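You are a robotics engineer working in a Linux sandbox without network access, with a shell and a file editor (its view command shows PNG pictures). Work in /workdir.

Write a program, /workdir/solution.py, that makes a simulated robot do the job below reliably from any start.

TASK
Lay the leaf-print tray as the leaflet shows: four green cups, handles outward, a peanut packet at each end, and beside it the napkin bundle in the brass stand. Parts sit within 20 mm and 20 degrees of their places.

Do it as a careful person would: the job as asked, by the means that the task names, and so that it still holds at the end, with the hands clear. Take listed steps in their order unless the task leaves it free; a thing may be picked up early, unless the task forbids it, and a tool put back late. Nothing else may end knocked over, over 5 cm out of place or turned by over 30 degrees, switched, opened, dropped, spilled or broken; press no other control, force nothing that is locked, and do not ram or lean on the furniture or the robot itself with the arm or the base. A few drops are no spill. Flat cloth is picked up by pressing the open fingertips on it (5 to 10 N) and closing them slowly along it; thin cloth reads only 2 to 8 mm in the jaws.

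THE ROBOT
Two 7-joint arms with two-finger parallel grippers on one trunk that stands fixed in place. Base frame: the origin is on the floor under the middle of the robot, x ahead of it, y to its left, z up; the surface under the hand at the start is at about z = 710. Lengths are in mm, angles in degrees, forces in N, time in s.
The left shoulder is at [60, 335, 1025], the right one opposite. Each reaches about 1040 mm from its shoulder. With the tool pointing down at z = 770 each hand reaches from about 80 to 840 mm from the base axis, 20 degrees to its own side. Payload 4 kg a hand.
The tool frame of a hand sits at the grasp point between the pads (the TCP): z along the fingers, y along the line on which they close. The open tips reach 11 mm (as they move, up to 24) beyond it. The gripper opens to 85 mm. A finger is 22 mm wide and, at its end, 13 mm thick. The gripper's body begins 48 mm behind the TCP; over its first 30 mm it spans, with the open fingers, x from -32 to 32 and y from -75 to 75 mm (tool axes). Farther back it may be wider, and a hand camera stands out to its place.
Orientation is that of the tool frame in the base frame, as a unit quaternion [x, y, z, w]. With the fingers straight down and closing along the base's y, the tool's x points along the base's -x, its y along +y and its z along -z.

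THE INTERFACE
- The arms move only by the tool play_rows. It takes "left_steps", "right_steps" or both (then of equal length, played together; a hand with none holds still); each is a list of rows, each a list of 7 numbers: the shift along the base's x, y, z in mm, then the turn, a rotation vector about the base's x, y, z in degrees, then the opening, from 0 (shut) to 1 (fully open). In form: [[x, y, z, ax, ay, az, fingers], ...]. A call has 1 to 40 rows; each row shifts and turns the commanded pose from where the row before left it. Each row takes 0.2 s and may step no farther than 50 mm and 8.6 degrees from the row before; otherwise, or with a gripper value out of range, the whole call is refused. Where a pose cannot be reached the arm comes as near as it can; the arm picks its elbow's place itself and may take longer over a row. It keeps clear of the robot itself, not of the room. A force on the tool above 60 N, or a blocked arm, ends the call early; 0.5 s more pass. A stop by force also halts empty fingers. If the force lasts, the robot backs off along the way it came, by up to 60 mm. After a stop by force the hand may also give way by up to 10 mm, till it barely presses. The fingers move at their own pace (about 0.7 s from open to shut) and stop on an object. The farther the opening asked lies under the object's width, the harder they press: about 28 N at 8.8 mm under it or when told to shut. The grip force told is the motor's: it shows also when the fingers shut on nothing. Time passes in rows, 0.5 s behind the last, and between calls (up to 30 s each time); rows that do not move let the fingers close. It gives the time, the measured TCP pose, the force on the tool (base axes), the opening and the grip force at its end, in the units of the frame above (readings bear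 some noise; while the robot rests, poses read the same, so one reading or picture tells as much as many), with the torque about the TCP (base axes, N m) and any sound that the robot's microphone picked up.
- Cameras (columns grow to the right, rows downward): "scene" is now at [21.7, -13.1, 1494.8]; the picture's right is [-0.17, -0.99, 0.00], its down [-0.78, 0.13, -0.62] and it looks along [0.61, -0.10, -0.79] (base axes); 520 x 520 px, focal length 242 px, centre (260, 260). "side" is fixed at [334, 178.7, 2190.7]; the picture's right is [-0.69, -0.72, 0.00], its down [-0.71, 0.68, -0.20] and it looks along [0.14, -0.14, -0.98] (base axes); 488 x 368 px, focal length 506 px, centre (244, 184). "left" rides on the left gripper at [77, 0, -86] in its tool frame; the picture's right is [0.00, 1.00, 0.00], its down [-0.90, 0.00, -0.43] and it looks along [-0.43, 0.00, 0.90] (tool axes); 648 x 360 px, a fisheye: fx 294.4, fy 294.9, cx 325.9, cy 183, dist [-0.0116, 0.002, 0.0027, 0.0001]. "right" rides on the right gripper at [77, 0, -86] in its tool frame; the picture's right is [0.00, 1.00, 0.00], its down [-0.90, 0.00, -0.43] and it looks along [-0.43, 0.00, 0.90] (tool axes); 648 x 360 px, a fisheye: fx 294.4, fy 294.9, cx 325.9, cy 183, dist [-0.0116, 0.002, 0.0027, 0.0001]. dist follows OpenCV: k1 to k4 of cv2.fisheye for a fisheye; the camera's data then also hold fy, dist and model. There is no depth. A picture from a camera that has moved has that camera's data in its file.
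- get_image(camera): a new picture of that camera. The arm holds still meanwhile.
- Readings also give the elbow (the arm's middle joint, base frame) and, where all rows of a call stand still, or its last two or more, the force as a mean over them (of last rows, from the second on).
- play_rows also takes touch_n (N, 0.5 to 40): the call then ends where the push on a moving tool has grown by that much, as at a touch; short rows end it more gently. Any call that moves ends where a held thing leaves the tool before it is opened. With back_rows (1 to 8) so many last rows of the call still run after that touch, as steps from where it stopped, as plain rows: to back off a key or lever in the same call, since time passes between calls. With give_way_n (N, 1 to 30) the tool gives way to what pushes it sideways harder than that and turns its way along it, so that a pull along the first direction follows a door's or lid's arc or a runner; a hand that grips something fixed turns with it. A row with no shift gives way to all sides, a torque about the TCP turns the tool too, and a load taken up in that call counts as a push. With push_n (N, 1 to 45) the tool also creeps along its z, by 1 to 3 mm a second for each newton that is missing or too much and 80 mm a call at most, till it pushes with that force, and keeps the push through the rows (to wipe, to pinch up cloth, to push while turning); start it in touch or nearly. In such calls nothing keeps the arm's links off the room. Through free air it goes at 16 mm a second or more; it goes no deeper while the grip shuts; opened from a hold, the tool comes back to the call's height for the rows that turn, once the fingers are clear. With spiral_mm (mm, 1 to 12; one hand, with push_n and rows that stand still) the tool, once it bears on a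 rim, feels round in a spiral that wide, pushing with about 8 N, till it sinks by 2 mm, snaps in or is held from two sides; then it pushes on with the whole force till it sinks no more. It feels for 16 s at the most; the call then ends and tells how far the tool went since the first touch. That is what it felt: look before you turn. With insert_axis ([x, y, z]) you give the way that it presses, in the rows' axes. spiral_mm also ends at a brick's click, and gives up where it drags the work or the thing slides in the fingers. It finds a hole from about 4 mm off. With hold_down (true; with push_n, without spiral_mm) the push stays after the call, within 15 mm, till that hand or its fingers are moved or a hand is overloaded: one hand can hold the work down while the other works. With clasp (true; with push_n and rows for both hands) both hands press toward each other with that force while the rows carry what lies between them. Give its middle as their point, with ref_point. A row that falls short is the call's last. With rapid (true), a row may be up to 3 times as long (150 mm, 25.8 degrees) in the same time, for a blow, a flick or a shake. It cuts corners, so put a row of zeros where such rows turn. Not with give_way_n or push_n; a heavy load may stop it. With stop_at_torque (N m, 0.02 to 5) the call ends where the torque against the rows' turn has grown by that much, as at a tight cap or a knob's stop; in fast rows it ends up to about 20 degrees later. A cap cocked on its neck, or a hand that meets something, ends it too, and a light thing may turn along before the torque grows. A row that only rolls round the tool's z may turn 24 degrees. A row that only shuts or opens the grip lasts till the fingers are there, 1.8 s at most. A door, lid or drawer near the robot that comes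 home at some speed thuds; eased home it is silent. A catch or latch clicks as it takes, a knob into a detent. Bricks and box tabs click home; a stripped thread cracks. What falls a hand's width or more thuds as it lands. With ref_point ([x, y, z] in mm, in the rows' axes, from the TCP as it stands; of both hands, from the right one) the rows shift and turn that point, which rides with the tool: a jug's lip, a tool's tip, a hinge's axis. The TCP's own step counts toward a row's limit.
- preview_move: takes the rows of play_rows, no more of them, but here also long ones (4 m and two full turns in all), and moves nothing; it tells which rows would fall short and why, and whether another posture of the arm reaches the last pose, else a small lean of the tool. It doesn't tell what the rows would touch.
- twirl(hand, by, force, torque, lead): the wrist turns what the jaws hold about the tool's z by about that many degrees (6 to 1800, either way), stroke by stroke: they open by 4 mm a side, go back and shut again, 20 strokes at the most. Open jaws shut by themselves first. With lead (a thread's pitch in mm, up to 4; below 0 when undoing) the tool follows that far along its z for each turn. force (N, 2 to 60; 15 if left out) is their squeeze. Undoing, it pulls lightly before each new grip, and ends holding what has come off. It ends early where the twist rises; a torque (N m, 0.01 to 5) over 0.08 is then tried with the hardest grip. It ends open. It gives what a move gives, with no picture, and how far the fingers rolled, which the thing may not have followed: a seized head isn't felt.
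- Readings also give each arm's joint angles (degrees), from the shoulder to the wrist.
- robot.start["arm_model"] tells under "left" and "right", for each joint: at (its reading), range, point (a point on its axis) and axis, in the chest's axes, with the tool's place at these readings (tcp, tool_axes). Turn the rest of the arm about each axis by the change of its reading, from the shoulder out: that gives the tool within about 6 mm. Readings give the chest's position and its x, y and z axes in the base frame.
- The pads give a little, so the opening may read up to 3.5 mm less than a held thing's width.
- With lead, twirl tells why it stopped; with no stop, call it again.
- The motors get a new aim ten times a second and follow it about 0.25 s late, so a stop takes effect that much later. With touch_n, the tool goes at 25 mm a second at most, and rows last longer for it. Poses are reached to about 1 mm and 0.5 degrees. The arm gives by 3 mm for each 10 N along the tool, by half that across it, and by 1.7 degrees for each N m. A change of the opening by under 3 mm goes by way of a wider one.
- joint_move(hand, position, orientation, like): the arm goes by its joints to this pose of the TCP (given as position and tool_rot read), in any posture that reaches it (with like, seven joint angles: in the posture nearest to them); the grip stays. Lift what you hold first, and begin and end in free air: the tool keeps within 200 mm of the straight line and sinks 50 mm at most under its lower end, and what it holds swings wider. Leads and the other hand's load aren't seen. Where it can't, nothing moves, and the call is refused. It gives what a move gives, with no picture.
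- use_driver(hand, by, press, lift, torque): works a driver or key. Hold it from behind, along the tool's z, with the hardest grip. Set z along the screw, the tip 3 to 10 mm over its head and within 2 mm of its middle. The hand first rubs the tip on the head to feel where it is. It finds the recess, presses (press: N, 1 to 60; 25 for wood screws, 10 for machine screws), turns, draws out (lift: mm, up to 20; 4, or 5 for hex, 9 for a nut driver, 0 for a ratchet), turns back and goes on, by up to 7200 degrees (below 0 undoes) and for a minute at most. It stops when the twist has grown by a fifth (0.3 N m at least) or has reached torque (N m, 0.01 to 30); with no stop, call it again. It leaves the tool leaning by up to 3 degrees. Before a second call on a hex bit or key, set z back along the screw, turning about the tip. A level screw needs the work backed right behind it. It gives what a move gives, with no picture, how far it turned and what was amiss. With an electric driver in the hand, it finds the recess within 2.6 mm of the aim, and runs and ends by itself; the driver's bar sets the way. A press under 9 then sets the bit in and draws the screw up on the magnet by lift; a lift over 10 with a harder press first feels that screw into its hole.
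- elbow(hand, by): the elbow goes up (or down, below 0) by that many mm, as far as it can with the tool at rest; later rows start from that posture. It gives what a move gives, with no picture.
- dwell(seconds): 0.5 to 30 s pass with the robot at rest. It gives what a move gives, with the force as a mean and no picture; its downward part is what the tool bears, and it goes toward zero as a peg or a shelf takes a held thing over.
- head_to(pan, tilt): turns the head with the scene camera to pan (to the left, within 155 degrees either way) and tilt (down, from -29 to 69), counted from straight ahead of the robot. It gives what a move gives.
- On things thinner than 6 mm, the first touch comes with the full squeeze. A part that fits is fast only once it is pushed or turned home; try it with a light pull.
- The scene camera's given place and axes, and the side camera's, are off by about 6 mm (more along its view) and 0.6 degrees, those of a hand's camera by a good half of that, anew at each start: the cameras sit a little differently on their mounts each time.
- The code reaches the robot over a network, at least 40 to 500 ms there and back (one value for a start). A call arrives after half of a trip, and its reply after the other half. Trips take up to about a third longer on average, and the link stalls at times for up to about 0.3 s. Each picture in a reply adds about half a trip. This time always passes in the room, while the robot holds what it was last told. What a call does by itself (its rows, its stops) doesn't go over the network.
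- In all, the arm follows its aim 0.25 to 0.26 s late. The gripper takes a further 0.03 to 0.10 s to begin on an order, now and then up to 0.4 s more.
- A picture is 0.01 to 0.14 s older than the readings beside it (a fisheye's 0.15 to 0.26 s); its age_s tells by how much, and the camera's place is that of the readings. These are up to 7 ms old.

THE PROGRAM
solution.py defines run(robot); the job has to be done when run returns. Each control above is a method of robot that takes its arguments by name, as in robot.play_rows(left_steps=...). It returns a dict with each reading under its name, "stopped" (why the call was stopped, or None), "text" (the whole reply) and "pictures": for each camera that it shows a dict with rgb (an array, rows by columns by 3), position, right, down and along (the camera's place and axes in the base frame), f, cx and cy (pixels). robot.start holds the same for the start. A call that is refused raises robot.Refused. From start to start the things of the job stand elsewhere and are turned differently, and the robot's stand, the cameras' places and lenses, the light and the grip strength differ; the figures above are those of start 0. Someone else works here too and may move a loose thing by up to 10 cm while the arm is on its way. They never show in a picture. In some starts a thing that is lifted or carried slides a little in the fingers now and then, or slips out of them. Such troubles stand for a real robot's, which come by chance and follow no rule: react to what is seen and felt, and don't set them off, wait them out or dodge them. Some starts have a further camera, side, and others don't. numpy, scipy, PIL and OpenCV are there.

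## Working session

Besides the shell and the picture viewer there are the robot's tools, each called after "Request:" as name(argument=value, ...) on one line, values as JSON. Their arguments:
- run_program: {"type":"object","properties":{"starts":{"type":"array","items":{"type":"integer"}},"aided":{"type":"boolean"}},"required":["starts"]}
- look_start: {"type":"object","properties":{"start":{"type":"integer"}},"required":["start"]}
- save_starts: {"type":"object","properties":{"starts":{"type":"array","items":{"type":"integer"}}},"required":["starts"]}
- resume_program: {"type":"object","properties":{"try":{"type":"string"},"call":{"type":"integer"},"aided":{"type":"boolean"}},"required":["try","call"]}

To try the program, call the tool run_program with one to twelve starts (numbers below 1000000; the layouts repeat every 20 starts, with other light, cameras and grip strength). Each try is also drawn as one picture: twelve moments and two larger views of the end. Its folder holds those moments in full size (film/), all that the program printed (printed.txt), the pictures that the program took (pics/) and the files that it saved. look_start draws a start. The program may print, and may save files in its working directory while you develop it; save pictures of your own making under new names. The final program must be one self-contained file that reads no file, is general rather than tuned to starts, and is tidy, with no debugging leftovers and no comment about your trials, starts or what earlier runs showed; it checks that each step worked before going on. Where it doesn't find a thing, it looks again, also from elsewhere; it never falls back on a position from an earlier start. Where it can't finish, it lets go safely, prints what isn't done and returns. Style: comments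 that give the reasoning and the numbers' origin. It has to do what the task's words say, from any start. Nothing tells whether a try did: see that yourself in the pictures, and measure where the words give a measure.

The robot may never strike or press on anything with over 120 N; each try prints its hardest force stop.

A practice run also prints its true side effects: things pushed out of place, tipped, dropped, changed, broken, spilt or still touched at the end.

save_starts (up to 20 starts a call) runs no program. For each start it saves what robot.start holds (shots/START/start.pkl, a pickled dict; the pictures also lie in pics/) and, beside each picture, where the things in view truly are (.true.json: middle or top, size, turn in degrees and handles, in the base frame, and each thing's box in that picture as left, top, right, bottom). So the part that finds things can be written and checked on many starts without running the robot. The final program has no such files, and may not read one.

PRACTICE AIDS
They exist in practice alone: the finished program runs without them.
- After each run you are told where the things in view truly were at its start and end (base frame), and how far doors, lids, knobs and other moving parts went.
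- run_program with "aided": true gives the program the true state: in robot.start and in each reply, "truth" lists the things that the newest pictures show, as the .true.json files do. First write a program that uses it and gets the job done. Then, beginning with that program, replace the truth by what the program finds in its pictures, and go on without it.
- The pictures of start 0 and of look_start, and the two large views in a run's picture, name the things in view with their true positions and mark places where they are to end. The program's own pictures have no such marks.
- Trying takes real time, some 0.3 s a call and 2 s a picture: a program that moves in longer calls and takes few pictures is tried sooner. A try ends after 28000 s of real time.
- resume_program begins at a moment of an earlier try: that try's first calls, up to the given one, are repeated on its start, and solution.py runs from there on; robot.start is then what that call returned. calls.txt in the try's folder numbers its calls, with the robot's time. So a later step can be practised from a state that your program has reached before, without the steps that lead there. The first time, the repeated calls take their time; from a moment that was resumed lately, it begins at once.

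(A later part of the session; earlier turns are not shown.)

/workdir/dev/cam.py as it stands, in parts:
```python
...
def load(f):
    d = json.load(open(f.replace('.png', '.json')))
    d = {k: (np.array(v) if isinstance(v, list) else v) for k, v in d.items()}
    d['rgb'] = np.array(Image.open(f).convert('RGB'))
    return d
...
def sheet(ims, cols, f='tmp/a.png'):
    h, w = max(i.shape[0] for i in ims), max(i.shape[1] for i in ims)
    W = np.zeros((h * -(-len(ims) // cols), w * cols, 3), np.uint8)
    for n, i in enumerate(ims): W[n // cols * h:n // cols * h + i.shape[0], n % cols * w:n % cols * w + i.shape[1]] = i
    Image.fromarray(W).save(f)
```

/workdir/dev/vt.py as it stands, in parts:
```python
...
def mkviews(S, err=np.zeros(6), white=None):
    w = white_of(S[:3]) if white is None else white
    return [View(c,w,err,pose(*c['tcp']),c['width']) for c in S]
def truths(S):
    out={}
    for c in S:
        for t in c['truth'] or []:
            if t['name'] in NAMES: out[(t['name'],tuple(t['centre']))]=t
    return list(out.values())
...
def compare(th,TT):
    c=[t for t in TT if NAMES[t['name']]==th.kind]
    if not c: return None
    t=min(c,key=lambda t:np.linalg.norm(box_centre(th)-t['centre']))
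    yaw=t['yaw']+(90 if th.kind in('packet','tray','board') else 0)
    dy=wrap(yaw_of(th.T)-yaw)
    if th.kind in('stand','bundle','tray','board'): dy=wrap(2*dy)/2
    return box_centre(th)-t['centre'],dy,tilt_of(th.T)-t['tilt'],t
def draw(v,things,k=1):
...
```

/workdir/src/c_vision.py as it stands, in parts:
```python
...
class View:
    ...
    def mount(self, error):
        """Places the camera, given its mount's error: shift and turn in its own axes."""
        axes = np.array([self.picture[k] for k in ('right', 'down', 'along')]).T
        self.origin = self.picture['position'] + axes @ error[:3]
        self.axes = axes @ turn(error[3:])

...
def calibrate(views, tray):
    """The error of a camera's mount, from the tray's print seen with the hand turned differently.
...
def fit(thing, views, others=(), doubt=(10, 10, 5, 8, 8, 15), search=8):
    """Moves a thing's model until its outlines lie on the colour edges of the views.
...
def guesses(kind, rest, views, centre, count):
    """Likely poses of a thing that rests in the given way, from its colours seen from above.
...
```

```bash
cd /workdir && cat src/c_vision.py
```

```text
# ----------------------------------------------------------------------------------------------
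# Seeing
# ----------------------------------------------------------------------------------------------

def white_of(pictures):
    """The placemat's colour, as the reference for white: it is the largest pale area in view."""
    pixels = np.concatenate([p['rgb'].reshape(-1, 3) for p in pictures])
    paleness = pixels.min(1)
    return np.median(pixels[paleness >= np.percentile(paleness, 96)], 0) + 1.0


def colour_maps(rgb):
    """How well each pixel fits each colour, 0 to 1.

    The limits lie between the colours as measured on the things, against the placemat's white.
    As (log red/green, log blue/green): table (0.42, -0.66), board (0.31, -0.44), china and paper
    (0.1, -0.15), green glaze (-0.2, -0.5), packet (1.1, -0.3), brass (0.2 to 0.6, -0.9 to -1.9).
    """
    log = np.log(cv2.GaussianBlur(rgb, (0, 0), 0.7) + 0.005)
    a, b, light = log[..., 0] - log[..., 1], log[..., 2] - log[..., 1], log.max(2)
    red = ramp(a, 0.6, 0.8) * ramp(b, -0.75, -0.55) * ramp(light, -1.1, -0.8)
    brass = ramp(b + 0.9 * a, -0.45, -0.65) * ramp(a, -0.05, 0.08)
    return {
        'white': ramp(b - a, -0.58, -0.42) * ramp(a, -0.2, -0.1) * ramp(light, -1.9, -1.5),
        'green': ramp(a + 0.4 * b, -0.04, -0.14) * ramp(a, 0.14, 0.04) * ramp(light, -2.5, -2.1),
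        'red': red,
        'brass': brass,
        'wood': ramp(a, 0.1, 0.2) * ramp(light, -1.0, -0.5) * (1 - red) * (1 - brass),
        'print': 1 - ramp(b, -0.16, -0.08) * ramp(light, -0.9, -0.6),
        'leaf': ramp(a, -0.1, -0.25) * ramp(light, -0.6, -0.9),
    }


class View:
    """A hand camera's picture, with its colours and its fisheye geometry."""

    def __init__(self, picture, white, mount_error, tool, opening):
        self.picture = picture
        self.centre = np.array([picture['cx'], picture['cy']])
        self.focal = np.array([picture['f'], picture['fy']])
        self.mount(mount_error)
        self.rgb = (picture['rgb'] / white).astype(np.float32)
        self.colours = colour_maps(self.rgb)
        # The lens shows nothing beyond 325 px from the centre, and the fingers hide their part.
        self.clear = np.zeros(self.rgb.shape[:2], np.uint8)
        cv2.circle(self.clear, tuple(self.centre.astype(int)), 312, 1, -1)
        self.clear[[0, 1, -2, -1]] = 0
        for block in finger_blocks(opening) + [grid((-16, 16), (-30, 30), (-70, -48))]:
            self.blot(self.clear, apply(tool, block), 5)

    def mount(self, error):
        """Places the camera, given its mount's error: shift and turn in its own axes."""
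        axes = np.array([self.picture[k] for k in ('right', 'down', 'along')]).T
        self.origin = self.picture['position'] + axes @ error[:3]
        self.axes = axes @ turn(error[3:])

    def distortion(self, angle):
        return np.polyval([*self.picture['dist'][::-1], 1], angle ** 2)

    def project(self, points):
        p = (points - self.origin) @ self.axes
        off = np.hypot(p[..., 0], p[..., 1]) + 1e-9
        angle = np.arctan2(off, p[..., 2])
        return self.centre + self.focal * p[..., :2] * (angle * self.distortion(angle) / off)[..., None]

    def rays(self, pixels):
        q = (pixels - self.centre) / self.focal
        off = angle = np.linalg.norm(q, axis=-1, keepdims=True) + 1e-9
        for _ in range(5):
            angle = off / self.distortion(angle)
        return np.concatenate([q / off * np.sin(angle), np.cos(angle)], -1) @ self.axes.T

    def blot(self, mask, points, margin):
        hull = cv2.convexHull(np.clip(self.project(points), -2000, 2000).round().astype(np.int32))
        cv2.fillConvexPoly(mask, hull, 0)
        cv2.polylines(mask, [hull], True, 0, 2 * margin)

    def clear_for(self, thing, others):
        """Where `thing` can show: the clear part of the picture less what stands before it."""
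        mask = self.clear.copy()
        distance = np.linalg.norm(thing.middle - self.origin)
        for other in others:
            nearer = np.linalg.norm(other.middle - self.origin) < distance
            if other is not thing and other.kind not in FLAT and (nearer or thing.kind in FLAT):
                self.blot(mask, other.corners, 2)
        return mask


FLAT = ('tray', 'board')


def sample(image, pixels):
    """The image's values at a two-dimensional array of pixel places; 0 outside it."""
    return cv2.remap(image, pixels.astype(np.float32), None, cv2.INTER_LINEAR)


def plan_points(centre, half, step, z):
    """A level grid of points about `centre`; its rows run along x, its columns along y."""
    x, y = (c + np.arange(-h, h + 1, step) for c, h in zip(centre, half))
    return np.stack(np.broadcast_arrays(x[:, None], y[None], z), -1).astype(float)


def calibrate(views, tray):
    """The error of a camera's mount, from the tray's print seen with the hand turned differently.

    The pictures are laid onto the tray's floor, where corners of the print are easy to follow from
    one to the next. The mount is right when all rays to a corner meet in one point. Returns None
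    if too few corners are found.
    """
    floor = plan_points(tray.T[:2, 3], (130, 210), 1, tray.T[2, 3] + TRAY_FLOOR)
    plans = []
    for view in views:
        grey = np.log(sample(view.rgb[..., 1], view.project(floor)) + 0.05)
        detail = cv2.GaussianBlur(grey, (0, 0), 1) - cv2.GaussianBlur(grey, (0, 0), 6)
        plans.append(np.clip(128 + 110 * detail, 0, 255).astype(np.uint8))
    corners = cv2.goodFeaturesToTrack(plans[0], 500, 0.03, 6)
    pixels, seen = [], []
    for view, plan in zip(views, plans):
        there, found, _ = cv2.calcOpticalFlowPyrLK(plans[0], plan, corners, None, maxLevel=2)
        back = cv2.calcOpticalFlowPyrLK(plan, plans[0], there, None, maxLevel=2)[0]
        pixels.append(view.project(floor[0, 0] + there[:, 0, 1:] * X + there[:, 0, :1] * Y))
        seen.append((found[:, 0] > 0) & (np.linalg.norm(back - corners, axis=2)[:, 0] < 0.3)
                    & (np.linalg.norm(there - corners, axis=2)[:, 0] < 15)
                    & (sample(cv2.erode(view.clear, np.ones((15, 15))), pixels[-1][None])[0] > 0))
    keep = np.sum(seen, 0) >= 3
    if keep.sum() < 30:
        return None
    pixels, seen = np.array(pixels)[:, keep], np.array(seen)[:, keep]

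    def misses(error):
        for view in views:
            view.mount(error)
        rays = np.array([view.rays(p) for view, p in zip(views, pixels)])
        across = (np.eye(3) - rays[..., None] * rays[..., None, :]) * seen[..., None, None]
        pulls = sum(m @ view.origin for m, view in zip(across, views))
        points = np.linalg.solve(across.sum(0), pulls[..., None])[..., 0]
        miss = np.array([view.project(points) for view in views]) - pixels
        # The last terms say that the error is about as small as stated: 3 mm and 0.3 degrees.
        return np.r_[miss[seen].ravel(), error[:3] / 10, error[3:]]

    error = least_squares(misses, np.zeros(6), loss='cauchy', f_scale=0.3).x
    misses(error)
    return error


def outlines(thing, view):
    """Yields the outline of each patch as the camera sees it: colour, points, outward normals."""
    ahead = unit(unit(thing.corners - view.origin).sum(0))
    side = unit(np.cross(ahead, (0.6, 0.8, 0)))
    axes = np.array([side, np.cross(ahead, side), ahead]).T
    distance = np.linalg.norm(thing.middle - view.origin)

    def flat(points):
        p = (points - view.origin) @ axes
        return (p[:, :2] / np.maximum(p[:, 2:], 1) * distance).astype(np.float32)

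    shown = []
    for colour, corners, normal in LOOKS[thing.kind]:
        corners = apply(thing.T, corners)
        if normal is None or thing.T[:3, :3] @ normal @ unit(view.origin - corners.mean(0)) > 0.12:
            hull = corners[cv2.convexHull(flat(corners), returnPoints=False)[:, 0]]
            # Each edge spans a plane with the camera; the patch lies on one side of all of them.
            normals = unit(np.cross(hull - view.origin, np.roll(hull, -1, 0) - hull))
            normals *= np.sign(normals @ (view.origin - hull.mean(0)))[:, None]
            shown.append((colour, hull, normals))
    for i, (colour, hull, normals) in enumerate(shown):
        edges = np.roll(hull, -1, 0) - hull
        lengths = np.linalg.norm(np.roll(flat(hull), -1, 0) - flat(hull), axis=1) + 1e-6
        ends = np.cumsum(lengths)
        at = np.linspace(0, ends[-1], int(np.clip(ends[-1] / 3, 12, 200)), endpoint=False)
        edge = np.searchsorted(ends, at)
        points = hull[edge] + edges[edge] * (1 - (ends[edge] - at) / lengths[edge])[:, None]
        free = np.ones(len(points), bool)
        for j, (other_colour, _, planes) in enumerate(shown):
            if j > i or (j < i and other_colour == colour):
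                free &= ((points - view.origin) @ planes.T).max(1) > 1
        if free.any():
            yield colour, points[free], normals[edge][free]


def edges_near(view, mask, colour, points, normals, reach):
    """Colour edges on short lines across an outline: their offsets in px and their strengths.

    An edge counts if the patch's colour lies inside it, and more so if it does not lie outside.
    """
    start = view.project(points)
    per_mm = view.project(points + normals) - start
    scale = np.linalg.norm(per_mm, axis=1)
    steps = np.arange(-reach - 2, reach + 3)
    line = start[:, None] + (per_mm / scale[:, None])[:, None] * steps[:, None]
    rgb, fits, clear = (sample(image, line) for image in (view.rgb, view.colours[colour], mask))
    change = np.linalg.norm(rgb[:, 2:] - rgb[:, :-2], axis=2)
    before, here, after = change[:, :-2], change[:, 1:-1], change[:, 2:]
    offsets = steps[2:-2] + np.clip((after - before) / (2 * (2 * here - before - after) + 1e-6), -1, 1)
    contrast = np.tanh(here / (0.25 * np.linalg.norm(rgb[:, 2:-2], axis=2) + 0.03))
    strengths = (contrast * (here >= before) * (here > after) * clear[:, 2:-2]
                 * fits[:, :-4] * (1 - 0.75 * fits[:, 4:]))
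    return offsets, strengths, scale, clear[:, reach + 2] > 0


def match(thing, view, mask):
    """The share of the outline that can show in this view, and the share of that which does."""
    found, shows = [np.zeros(0)], [np.zeros(0, bool)]
    for colour, points, normals in outlines(thing, view):
        offsets, strengths, scale, clear = edges_near(view, mask, colour, points, normals, 6)
        slack = 1 + scale[:, None]   # a pixel for the picture and a millimetre for the model
        found.append((strengths * np.exp(-0.5 * (offsets / slack) ** 2)).max(1))
        shows.append(clear)
    found, shows = np.concatenate(found), np.concatenate(shows)
    return shows.sum() / max(len(shows), 1), found[shows].sum() / max(shows.sum(), 1)


def fit(thing, views, others=(), doubt=(10, 10, 5, 8, 8, 15), search=8):
    """Moves a thing's model until its outlines lie on the colour edges of the views.

    `doubt` says how far the first guess may be off: along and about the base's axes. The edges are
    sought within `search` mm at first and then ever nearer, so that the pose is found from afar
    but ends up resting on the right edges alone. Returns a new Thing, with its match as quality.
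    """
    masks = [view.clear_for(thing, others) for view in views]
    now = Thing(thing.kind, thing.T)
    stiffness = np.diag(6 / np.square(doubt))   # 6: neighbouring edge points err together
    for width in np.geomspace(search, 1.0, 8):
        middle = now.middle
        normal_matrix = stiffness.copy()
        pull = stiffness @ np.r_[thing.middle - middle, turn_between(now.T, thing.T)]
        for view, mask in zip(views, masks):
            pixels = max(width * view.focal[0] / np.linalg.norm(middle - view.origin), 1.2)
            for colour, points, normals in outlines(now, view):
                offsets, strengths, scale, _ = edges_near(view, mask, colour, points, normals,
                                                          int(2.5 * pixels) + 1)
                odds = strengths ** 2 * np.exp(-0.5 * (offsets / pixels) ** 2)
                total = odds.sum(1)
                miss = (odds * offsets).sum(1) / (total + 1e-9) / scale
                weight = total / (total + 0.15) * np.minimum(scale, 1.5) ** 2 / width
                rates = np.c_[normals, np.radians(np.cross(points - middle, normals))]
                normal_matrix += rates.T @ (rates * weight[:, None])
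                pull += rates.T @ (miss * weight)
        step = np.linalg.solve(normal_matrix, pull)
        now.T = pose(middle + step[:3], turn(step[3:])) @ shifted(now.T, -middle)
    shares, matches = np.array([match(now, view, mask) for view, mask in zip(views, masks)]).T
    # Too little in view is no evidence: it takes a third of an outline at least.
    now.quality = shares @ matches / max(shares.sum(), 0.35)
    return now


def find_handle(cup, views, others=()):
    """Turns a cup about its axis to where a green bar stands out from it. Returns the evidence."""
    angles = np.arange(-180, 180, 3.0)
    turns = cup.T[:3, :3] @ turn(angles[:, None] * Z)
    points = cup.T[:3, 3] + HANDLE[1:-1] @ turns.transpose(0, 2, 1)
    along = unit(HANDLE[2:] - HANDLE[:-2]) @ turns.transpose(0, 2, 1)
    score, shown = np.zeros(len(angles)), np.zeros(len(angles))
    for view in views:
        sight = unit(view.origin - points)
        way = apply(np.linalg.inv(cup.T), points + sight * np.arange(6, 90, 6)[:, None, None, None])
        hidden = ((np.hypot(way[..., 0], way[..., 1]) < 30) & (way[..., 2] < 64)).any(0)
        across = np.cross(along, sight)
        sideways = turns[:, None, :, 1]
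        across = unit(across + 0.3 * sideways * np.sign((across * sideways).sum(2, keepdims=True)))
        pixels = view.project(points)
        rgb = sample(view.rgb, pixels)
        flanks = [np.linalg.norm(sample(view.rgb, view.project(points + side * across)) - rgb, axis=2)
                  for side in (-5.5, 5.5)]
        bar = np.tanh(np.minimum(*flanks) / (0.25 * np.linalg.norm(rgb, axis=2) + 0.05))
        green = sample(view.colours['green'], pixels)
        # The glaze is lighter than the tray's leaves.
        glaze = green * ramp(rgb[..., 1], 0.12, 0.25)
        weight = ~hidden * sample(view.clear_for(cup, others), pixels)
        score += (weight * (glaze * (0.2 + bar) - 0.4 * (1 - green))).mean(1)
        shown += weight.mean(1)
    score = np.convolve(np.tile(score / np.sqrt(shown + 0.3), 3), [0.25, 0.5, 0.25], 'same')
    best = score[len(angles):2 * len(angles)].argmax()
    cup.T = cup.T @ pose(rotation=turn(angles[best] * Z))
    return score[len(angles) + best]


# How each kind of thing may rest, as a turn from upright.
RESTS = {'cup': [0 * X], 'packet': [0 * X], 'stand': [0 * X], 'bundle': [0 * X], 'tray': [0 * X], 'board': [0 * X]}


def guesses(kind, rest, views, centre, count):
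    """Likely poses of a thing that rests in the given way, from its colours seen from above.

    The pictures are laid onto the level of the thing's top and searched with a stencil of it.
    """
    step = 8 if kind in FLAT else 3
    ground = TABLE_Z + {'tray': 1, 'board': 0}.get(kind, 5)
    lying = turn(rest)
    corners, middle = CORNERS[kind] @ lying.T, MIDDLE[kind] @ lying.T
    lift = ground - corners[:, 2].min()
    level = lift + (middle[2] if kind == 'stand' else corners[:, 2].max())
    points = plan_points(centre, (420, 600), step, level)
    patches = [('leaf' if kind == 'tray' else colour, c @ lying.T - middle)
               for colour, c, normal in LOOKS[kind] if normal is None or (lying @ normal)[2] > 0.5]
    pixels = [view.project(points) for view in views]
    clear = [sample(view.clear, p) for view, p in zip(views, pixels)]
    plans = {colour: sum(sample(view.colours[colour], p) * c for view, p, c in zip(views, pixels, clear))
             / np.maximum(sum(clear), 1).astype(np.float32) for colour, _ in patches}
    half = int(np.linalg.norm((corners - middle)[:, :2], axis=1).max() / step) + 4
    round_ = kind == 'cup' and not rest.any()
    yaws = [0] if round_ else range(-90, 90, 5) if kind in FLAT else range(-180, 180, 12)
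    scores = []
    for yaw in yaws:
        labels = np.zeros((2 * half + 1, 2 * half + 1), np.uint8)
        for colour, c in patches:
            cells = (c @ turn(yaw * Z).T)[:, 1::-1] / step + half
            cv2.fillConvexPoly(labels, cv2.convexHull(cells.round().astype(np.int32)),
                               1 + list(plans).index(colour))
        around = cv2.dilate(labels, np.ones((7, 7))) > 0
        score = 0
        for label in np.unique(labels)[1:]:
            inside = labels == label
            outside = around & (cv2.dilate(inside.astype(np.uint8), np.ones((7, 7))) > 0) & ~inside
            stencil = inside / inside.sum() - 0.7 * outside / outside.sum()
            score = score + cv2.filter2D(list(plans.values())[label - 1], -1, stencil)
        scores.append(score)
    best, which = np.max(scores, 0), np.argmax(scores, 0)
    for _ in range(count):
        i, j = np.unravel_index(best.argmax(), best.shape)
        if best[i, j] < 0.12:
            return
        spin = turn(yaws[which[i, j]] * Z)
        origin = points[i, j] - spin @ middle
        yield Thing(kind, pose((origin[0], origin[1], lift), spin @ lying))
        cv2.circle(best, (int(j), int(i)), 30 // step, -1, -1)
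```

```bash
cd /workdir && cat src/d_arms.py dev/vt.py dev/e5.py; nproc; free -g
```

```text
# ----------------------------------------------------------------------------------------------
# The arms
# ----------------------------------------------------------------------------------------------

SIDES = {'left': 1, 'right': -1}
# Link lengths from the arm model: shoulder to elbow, elbow to wrist, wrist to TCP.
UPPER_ARM, FOREARM, HAND = 420.8, 314.4, 309.5
# The wrist can be 243 to 735 mm from the shoulder; the elbow is kept off both its ends.
NEAR, FAR = 270, 722


def shoulder(hand):
    return np.array([60, 335 * SIDES[hand], 1025.0])


def pointing(bearing, pitch):
    """The tool's axes when it leans `pitch` from straight down toward `bearing`, camera on top."""
    return turn(bearing * Z) @ turn(-pitch * Y) @ np.diag([1., -1, -1])


def postures(hand, tools):
    """Joint angles with the elbow straight up, for an array of tool poses, and the arm's stretch.

    The wrist has two solutions; they come along the first axis, joint 6 positive, then negative.
    """
    to_wrist = tools[..., :3, 3] - HAND * tools[..., :3, 2] - shoulder(hand)
    stretch = np.linalg.norm(to_wrist, axis=-1)
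    d = np.clip(stretch, UPPER_ARM - FOREARM + 1, UPPER_ARM + FOREARM - 1)
    bearing = np.arctan2(to_wrist[..., 1], to_wrist[..., 0])
    lift = (np.arccos(to_wrist[..., 2] / stretch)
            - np.arccos((UPPER_ARM ** 2 + d ** 2 - FOREARM ** 2) / (2 * UPPER_ARM * d)))
    bend = np.pi - np.arccos((UPPER_ARM ** 2 + FOREARM ** 2 - d ** 2) / (2 * UPPER_ARM * FOREARM))
    forearm = Rotation.from_euler('ZY', np.c_[bearing.ravel(), (lift + bend).ravel()]).as_matrix()
    m = np.swapaxes(forearm.reshape(d.shape + (3, 3)), -1, -2) @ tools[..., :3, :3] * (-1, -1, 1)
    side, solutions = SIDES[hand], []
    for s in (1, -1):
        solutions.append(np.stack([
            -side * bearing, lift, 0 * lift, bend,
            side * np.arctan2(s * m[..., 1, 2], s * m[..., 0, 2]),
            s * np.arccos(np.clip(m[..., 2, 2], -1, 1)),
            side * np.arctan2(s * m[..., 2, 1], -s * m[..., 2, 0])], -1))
    return np.degrees(solutions), stretch


def strain(hand, paths):
    """How awkward paths of tool poses (path, step, 4, 4) are for an arm; infinite out of reach.

    Also returns the posture to begin each in. Along a path the wrist either keeps to one of its
    solutions or bends straight through from one to the other.
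    """
    joints, stretch = postures(hand, paths)
    straight = np.where(abs(joints[0, ..., 4:5]) <= 90, joints[0], joints[1])
    joints = np.concatenate([joints, straight[None]])
    roll, bend, twist = joints[..., 4], joints[..., 5], joints[..., 6]
    swing = (abs(np.diff(roll)) + abs(np.diff(twist))).max(-1, initial=0)
    cost = (ramp(np.maximum(abs(roll), abs(twist)), 110, 170).max(-1) + ramp(swing, 40, 120)
            + ramp(abs(bend), 90, 112).max(-1) + ramp(stretch, FAR - 30, FAR).max(-1)
            + ramp(stretch, NEAR + 80, NEAR).max(-1) + 0.2 * abs(roll).mean(-1) / 90)
    # The wrist's joints end at 175, 117 and 175 degrees.
    limits = ((abs(roll) > 168) | (abs(bend) > 112) | (abs(twist) > 168) | (abs(joints[..., 0]) > 100)
              | (stretch < NEAR) | (stretch > FAR)).any(-1) | (swing > 170)
    cost[limits] = np.inf
    which = cost.argmin(0)
    return cost.min(0), joints[which, np.arange(len(paths)), 0]


def reaches(hand, tool):
    return np.isfinite(strain(hand, tool[None, None])[0][0])


def rows_between(a, b, opening, step):
    """Rows along the straight way from pose a to b, eased at both ends so that nothing swings."""
    shift, rotation = b[:3, 3] - a[:3, 3], turn_between(a, b)
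    # A row may turn 8.6 degrees; slow rows turn slowly too.
    count = max(np.linalg.norm(shift) / step, np.linalg.norm(rotation) / min(7, step))
    shares = np.ones(max(1, math.ceil(count)))
    if step > 10:
        shares = np.r_[0.25, 0.6, shares[1:], 0.6, 0.25]
    return [[*map(float, shift * s), *map(float, rotation * s), opening / FULL_OPENING]
            for s in shares / shares.sum()]


class Arms:
    """Moves the arms and keeps their latest readings."""

    def __init__(self, robot):
        self.robot = robot
        self.readings = robot.start
        self.opening = dict.fromkeys(SIDES, FULL_OPENING)   # as last ordered

    def tool(self, hand):
        return pose(self.readings[hand + '_position'],
                    Rotation.from_quat(self.readings[hand + '_tool_rot']).as_matrix())

    def width(self, hand):
        return self.readings[hand + '_gripper_width']

    def play(self, hand, rows, **options):
        """Plays rows, 40 to a call. Returns why they were stopped, or None."""
        for first in range(0, len(rows), 40):
            self.readings = self.robot.play_rows(**{hand + '_steps': rows[first:first + 40]}, **options)
            if self.readings['stopped']:
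                return self.readings['stopped']
        return None

    def still(self, hand, count):
        return [[0.0] * 6 + [self.opening[hand] / FULL_OPENING]] * count

    def go(self, hand, *way, step=35):
        """Moves straight from pose to pose and lets the arm settle. Returns why it stopped, or None."""
        rows = []
        for a, b in zip((self.tool(hand),) + way, way):
            rows += rows_between(a, b, self.opening[hand], step)
        return self.play(hand, rows + self.still(hand, 2))

    def feel(self, hand, target, force, step):
        """Moves slowly toward a pose; stops at a touch. Returns why it stopped, or None."""
        rows = rows_between(self.tool(hand), target, self.opening[hand], step)
        return self.play(hand, rows, touch_n=force)

    def can_follow(self, hand, way):
        """Whether the arm, from its present posture, reaches every pose on a way."""
        rows = []
        for a, b in zip([self.tool(hand)] + way, way):
            rows.append([*map(float, b[:3, 3] - a[:3, 3]), *map(float, turn_between(a, b)), 1.0])
        return 'fall short' not in self.robot.preview_move(**{hand + '_steps': rows})['text']

    def swing(self, hand, target, posture=None):
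        """Takes an empty hand to a pose in free air by its joints, in a known good posture."""
        if posture is None:
            posture = strain(hand, target[None, None])[1][0]
        try:
            self.readings = self.robot.joint_move(
                hand=hand, position=target[:3, 3].tolist(), like=posture.tolist(),
                orientation=Rotation.from_matrix(target[:3, :3]).as_quat().tolist())
        except self.robot.Refused:
            return False
        return not self.readings['stopped']

    def set_fingers(self, hand, opening):
        self.opening[hand] = float(np.clip(opening, 0, FULL_OPENING))
        return self.play(hand, self.still(hand, 3))

import sys, pickle, time, glob; sys.path.insert(0,'dev')
from PIL import Image
from cam import sheet
for f in sorted(glob.glob('src/*.py')): exec(compile(open(f).read(), f, 'exec'))
np.set_printoptions(precision=1,suppress=True,linewidth=200)
NAMES={'green cup':'cup','peanut packet':'packet','brass napkin stand':'stand','napkin bundle':'bundle','leaf-print serving tray':'tray','snack board':'board'}
def mkviews(S, err=np.zeros(6), white=None):
    w = white_of(S[:3]) if white is None else white
    return [View(c,w,err,pose(*c['tcp']),c['width']) for c in S]
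def truths(S):
    out={}
    for c in S:
        for t in c['truth'] or []:
            if t['name'] in NAMES: out[(t['name'],tuple(t['centre']))]=t
    return list(out.values())
def box_centre(th):
    return apply(th.T,{'cup':(10,0,31.5),'packet':(0,0,9.5),'stand':(0,0,34),'bundle':(0,0,52.5),'tray':(0,0,8.5),'board':(0,0,17)}[th.kind])
def compare(th,TT):
    c=[t for t in TT if NAMES[t['name']]==th.kind]
    if not c: return None
    t=min(c,key=lambda t:np.linalg.norm(box_centre(th)-t['centre']))
    yaw=t['yaw']+(90 if th.kind in('packet','tray','board') else 0)
    dy=wrap(yaw_of(th.T)-yaw)
    if th.kind in('stand','bundle','tray','board'): dy=wrap(2*dy)/2
    return box_centre(th)-t['centre'],dy,tilt_of(th.T)-t['tilt'],t
def draw(v,things,k=1):
    im=np.ascontiguousarray((np.clip(v.rgb,0,1)**.8*255).astype(np.uint8)); im[v.clear==0]=im[v.clear==0]//2+np.uint8([0,0,70])
    im=cv2.resize(im,None,fx=k,fy=k,interpolation=cv2.INTER_CUBIC)
    for th in things:
        pts=[p for _,p,_ in outlines(th,v)]+([apply(th.T,HANDLE)] if th.kind=='cup' else [])
        for p in pts:
            for u in v.project(p):
                if abs(u).max()<2000: cv2.circle(im,tuple(((u+.5)*k-.5).round().astype(int)),0 if k==1 else 1,(255,0,255),-1)
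    return im
import pickle
def run(robot):
    A = Arms(robot); shots = []
    bd = [np.array(t['centre']) for t in robot.start['truth'] if t['name'] == 'snack board'][0]
    tray = np.array([round((bd[0] + 278 - 12) / 50) * 50 + 12, round((bd[1] - 52 + 22) / 50) * 50 - 22, 0]); bd[2] = 0
    def look(h, cam, az, pitch, jump=True):
        R = pointing(az, pitch); T = pose(np.array(cam, float) - R @ CAMERA, R)
        if not reaches(h, T): print('no reach', h, cam, az, pitch)
        if jump: ok = A.swing(h, T); A.play(h, A.still(h, 1))
        else: ok = not A.go(h, T)
        r = robot.get_image(camera=h); t = A.tool(h)
        if not ok or gap(t, T)[0] > 1: print('miss', cam, gap(t, T))
        shots.append(dict(r['pictures'][h], hand=h, truth=r.get('truth'), tcp=(t[:3, 3], t[:3, :3]), width=A.width(h)))
    A.swing('left', pose((380, 500, 1020), pointing(0, 10)))
    look('right', (600, -130, 1150), 10, 40)
    look('right', tray + (-150, -60, 1060), 80, 20)
    look('right', tray + (-170, 0, 1060), -55, 25)
    look('right', tray + (-120, -150, 1080), 10, 42)
    look('right', tray + (-120, 50, 1080), 15, 42)
    look('right', bd + (-30, 140, 1110), 20, 22)
    look('right', bd + (-30, -160, 1110), 5, 22)
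    pickle.dump(shots, open('shots.pkl', 'wb'))
2
               total        used        free      shared  buff/cache   available
Mem:               3           0           3           0           0           3
Swap:              0           0           0
```

```bash
cd /workdir && cat dev/cam.py | head -80; python3 - <<'E'
exec(open('dev/vt.py').read())
S=pickle.load(open('runs/009_start21/shots.pkl','rb'))
for t in truths(S): print(t)
V=mkviews(S)
sheet([(np.clip(v.rgb,0,1)**.8*255).astype(np.uint8) for v in V],3)
E
```

```text
import numpy as np, cv2, json
from PIL import Image
def load(f):
    d = json.load(open(f.replace('.png', '.json')))
    d = {k: (np.array(v) if isinstance(v, list) else v) for k, v in d.items()}
    d['rgb'] = np.array(Image.open(f).convert('RGB'))
    return d
def project(c, P):
    P = np.asarray(P, float) - c['position']
    x, y, z = P @ c['right'], P @ c['down'], P @ c['along']
    if c.get('model') == 'fisheye':
        r = np.hypot(x, y) + 1e-9; t = np.arctan2(r, z); k = c['dist']; t2 = t * t
        s = t * (1 + t2 * (k[0] + t2 * (k[1] + t2 * (k[2] + t2 * k[3])))) / r
    else: s = 1 / z
    return np.stack([c['cx'] + c['f'] * x * s, c['cy'] + c.get('fy', c['f']) * y * s], -1)
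def rays(c, uv):
    uv = np.asarray(uv, float)
    x, y = (uv[..., 0] - c['cx']) / c['f'], (uv[..., 1] - c['cy']) / c.get('fy', c['f'])
    if c.get('model') == 'fisheye':
        r = np.hypot(x, y) + 1e-9; t = r.copy(); k = c['dist']
        for _ in range(8):
            t2 = t * t; t = r / (1 + t2 * (k[0] + t2 * (k[1] + t2 * (k[2] + t2 * k[3]))))
        x, y, z = x / r * np.sin(t), y / r * np.sin(t), np.cos(t)
    else: z = np.ones_like(x)
    d = x[..., None] * c['right'] + y[..., None] * c['down'] + z[..., None] * c['along']
    return d / np.linalg.norm(d, axis=-1, keepdims=True)
def onplane(c, uv, z):
    d = rays(c, uv); return c['position'] + d * ((z - c['position'][2]) / d[..., 2])[..., None]
def tri(cs, uvs):
    A = np.zeros((3, 3)); b = np.zeros(3)
    for c, uv in zip(cs, uvs):
        d = rays(c, np.array(uv, float)); M = np.eye(3) - np.outer(d, d); A += M; b += M @ c['position']
    return np.linalg.solve(A, b)
def rectify(c, o, ex, ey, w, h, k, interp=cv2.INTER_CUBIC):
    u, v = np.meshgrid(np.arange(int(w * k)) / k, np.arange(int(h * k)) / k)
    uv = project(c, np.asarray(o) + u[..., None] * np.asarray(ex) + v[..., None] * np.asarray(ey)).astype(np.float32)
    return cv2.remap(c['rgb'], uv[..., 0], uv[..., 1], interp)
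from scipy.spatial.transform import Rotation as Rot
from scipy.optimize import least_squares
def corrected(c, x):
    A = np.array([c['right'], c['down'], c['along']]).T
    B = A @ Rot.from_rotvec(x[3:], degrees=True).as_matrix()
    return dict(c, position=c['position'] + A @ x[:3], right=B[:, 0], down=B[:, 1], along=B[:, 2])
def free(uv):
    u, v = uv[..., 0], uv[..., 1]
    return (u > 5) & (u < 643) & (v > 5) & (v < 355) & (np.hypot(u - 326, v - 183) < 310) & ~((v > 215) & (abs(u - 326) > 70)) & (v < 335)
def calibrate(cs, centre, z=712):
    o = np.array([centre[0] - 200, centre[1] - 260, z]); k = 1.2
    im = [cv2.cvtColor(rectify(c, o, (1, 0, 0), (0, 1, 0), 400, 520, k), cv2.COLOR_RGB2GRAY) for c in cs]
    im = [cv2.normalize(cv2.GaussianBlur(np.log(i + 10.), (0, 0), 1) - cv2.GaussianBlur(np.log(i + 10.), (0, 0), 6), None, 0, 255, cv2.NORM_MINMAX).astype(np.uint8) for i in im]
    W = lambda p: o + np.c_[p.reshape(-1, 2) / k, np.zeros(len(p))]
    p0 = cv2.goodFeaturesToTrack(im[0], 500, .03, 8)
    ok = np.ones(len(p0), bool); uv = []
    for c, i in zip(cs, im):
        p, st, _ = cv2.calcOpticalFlowPyrLK(im[0], i, p0, None, winSize=(21, 21), maxLevel=2)
        q, _, _ = cv2.calcOpticalFlowPyrLK(i, im[0], p, None, winSize=(21, 21), maxLevel=2)
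        uv.append(project(c, W(p)))
        ok &= (st.ravel() > 0) & (np.linalg.norm(q - p0, axis=2).ravel() < .3) & (np.linalg.norm(p - p0, axis=2).ravel() < 14) & free(uv[-1])
    uv = [u[ok] for u in uv]
    def res(x, pts=False):
        cc = [corrected(c, x) for c in cs]
        M = [np.eye(3) - d[:, :, None] * d[:, None] for d in (rays(c, u) for c, u in zip(cc, uv))]
        X = np.linalg.solve(sum(M), sum(m @ c['position'] for m, c in zip(M, cc))[..., None])[..., 0]
        if pts: return X
        return np.r_[np.concatenate([project(c, X) - u for c, u in zip(cc, uv)]).ravel(), x[:3] / 10, x[3:]]
    r = least_squares(res, np.zeros(6), loss='cauchy', f_scale=.3)
    return r.x, ok.sum(), np.median(abs(res(np.zeros(6)))), np.median(abs(r.fun)), res(r.x, True)
def gridded(c, o, ex, ey, ur, vr, k, step=10, gamma=.55):
    """Rectified onto the plane o + u ex + v ey (v upward), with a labelled grid."""
    ex, ey = np.array(ex, float), np.array(ey, float)
    a = rectify(c, np.array(o) + ur[0] * ex + vr[1] * ey, ex, -ey, ur[1] - ur[0], vr[1] - vr[0], k)
    a = np.ascontiguousarray((np.clip(a / np.percentile(a, 99), 0, 1) ** gamma * 255).astype(np.uint8))
    for u in range(ur[0], ur[1], step):
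        for v in range(vr[0], vr[1] + 1, step):
            cv2.circle(a, (int((u - ur[0]) * k), int((vr[1] - v) * k)), 1, (255, 0, 255) if u and v else (0, 255, 255), -1)
            if u == ur[0] and v % 20 == 0: cv2.putText(a, str(v), (4, int((vr[1] - v) * k) + 4), 0, .4, (255, 255, 0))
        if u % 20 == 0: cv2.putText(a, str(u), (int((u - ur[0]) * k) - 8, a.shape[0] - 4), 0, .4, (255, 255, 0))
    return a
def sheet(ims, cols, f='tmp/a.png'):
    h, w = max(i.shape[0] for i in ims), max(i.shape[1] for i in ims)
{'name': 'green cup', 'centre': [464.0, -227.0, 750.0], 'size': [78.0, 58.0, 63.0], 'yaw': -133.0, 'tilt': 0, 'foot_top_z': [718.0, 781.0]}
{'name': 'green cup', 'centre': [476.0, -373.0, 750.0], 'size': [78.0, 58.0, 63.0], 'yaw': 49.0, 'tilt': 0, 'foot_top_z': [718.0, 781.0]}
{'name': 'green cup', 'centre': [365.0, -265.0, 750.0], 'size': [78.0, 58.0, 63.0], 'yaw': 74.0, 'tilt': 0, 'foot_top_z': [718.0, 781.0]}
{'name': 'green cup', 'centre': [326.0, -382.0, 747.0], 'size': [78.0, 58.0, 63.0], 'yaw': -87.0, 'tilt': 15, 'foot_top_z': [708.0, 786.0]}
{'name': 'peanut packet', 'centre': [396.0, 135.0, 728.0], 'size': [56.0, 115.0, 19.0], 'yaw': 120.0, 'tilt': 0, 'foot_top_z': [718.0, 737.0]}
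{'name': 'peanut packet', 'centre': [451.0, 28.0, 728.0], 'size': [56.0, 115.0, 19.0], 'yaw': -94.0, 'tilt': 0, 'foot_top_z': [718.0, 737.0]}
{'name': 'brass napkin stand', 'centre': [449.0, -42.0, 752.0], 'size': [132.0, 38.0, 68.0], 'yaw': -2.0, 'tilt': 0, 'foot_top_z': [718.0, 786.0]}
{'name': 'napkin bundle', 'centre': [446.0, -100.0, 770.0], 'size': [115.0, 15.0, 105.0], 'yaw': -2.0, 'tilt': 0, 'foot_top_z': [718.0, 823.0]}
{'name': 'leaf-print serving tray', 'centre': [712.0, -172.0, 720.0], 'size': [345.0, 195.0, 17.0], 'yaw': -88.0, 'tilt': 0, 'foot_top_z': [711.0, 728.0]}
{'name': 'snack board', 'centre': [446.0, -115.0, 727.0], 'size': [530.0, 190.0, 34.0], 'yaw': -92.0, 'tilt': 0, 'foot_top_z': [710.0, 744.0]}
```

View /workdir/tmp/a.png

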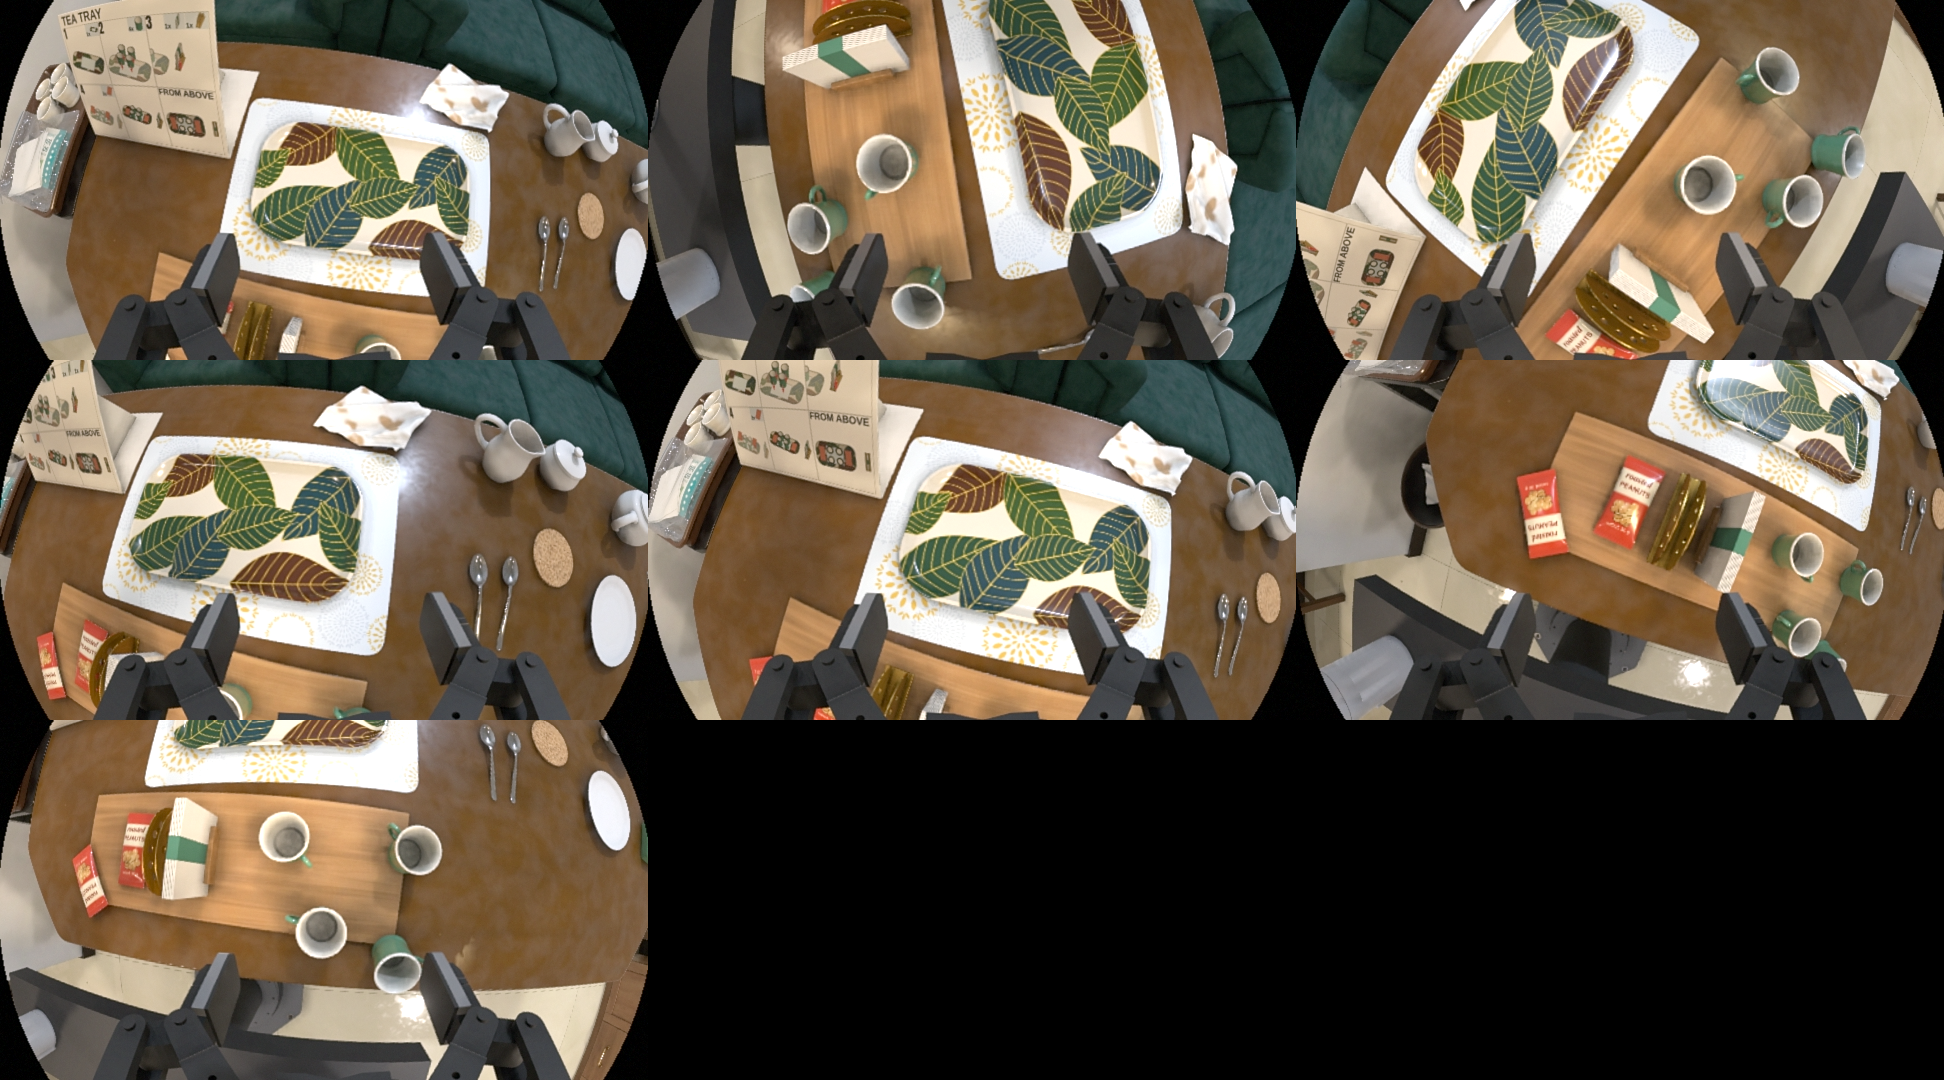

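```bash
cd /workdir && cat > dev/t1.py <<'E'
exec(open('dev/vt.py').read())
ims=[]
for st in (21,22,25,27,29,31):
    S=pickle.load(open(f'runs/009_start{st}/shots.pkl','rb')); TT=truths(S)
    V=mkviews(S); t0=time.time()
    g=list(guesses('tray',0*X,V[:1],(750,-100),1))[0]
    print(st,'guess',compare(g,TT)[:3],round(time.time()-t0,2))
    f=fit(g,V[:1],doubt=(30,30,1,.5,.5,8),search=20)
    print('   fit1',compare(f,TT)[:3],round(f.quality,2),round(time.time()-t0,2))
    e=calibrate(V[:5],f); print('   cal',e, round(time.time()-t0,2))
    for v in V: v.mount(e)
    f=fit(f,V[:5],doubt=(30,30,3,.5,.5,8),search=10)
    print('   fit2',compare(f,TT)[:3],round(f.quality,2),round(time.time()-t0,2))
    ims.append(draw(V[3],[f]))
sheet(ims,3)
E
python3 dev/t1.py
```

```text
21 guess (array([338. ,  40. , -16.5]), 3.0, 0.0) 0.09
   fit1 (array([357.4,  22.5, -16.4]), -1.8313694627270536, 0.05469667681645193) 0.27 0.11
   cal None 0.21Traceback (most recent call last):
  File "/workdir/dev/t1.py", line 11, in <module>
    for v in V: v.mount(e)
                ~~~~~~~^^^
  File "src/c_vision.py", line 55, in mount
    self.origin = self.picture['position'] + axes @ error[:3]
                                                    ~~~~~^^^^
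TypeError: 'NoneType' object is not subscriptable
```

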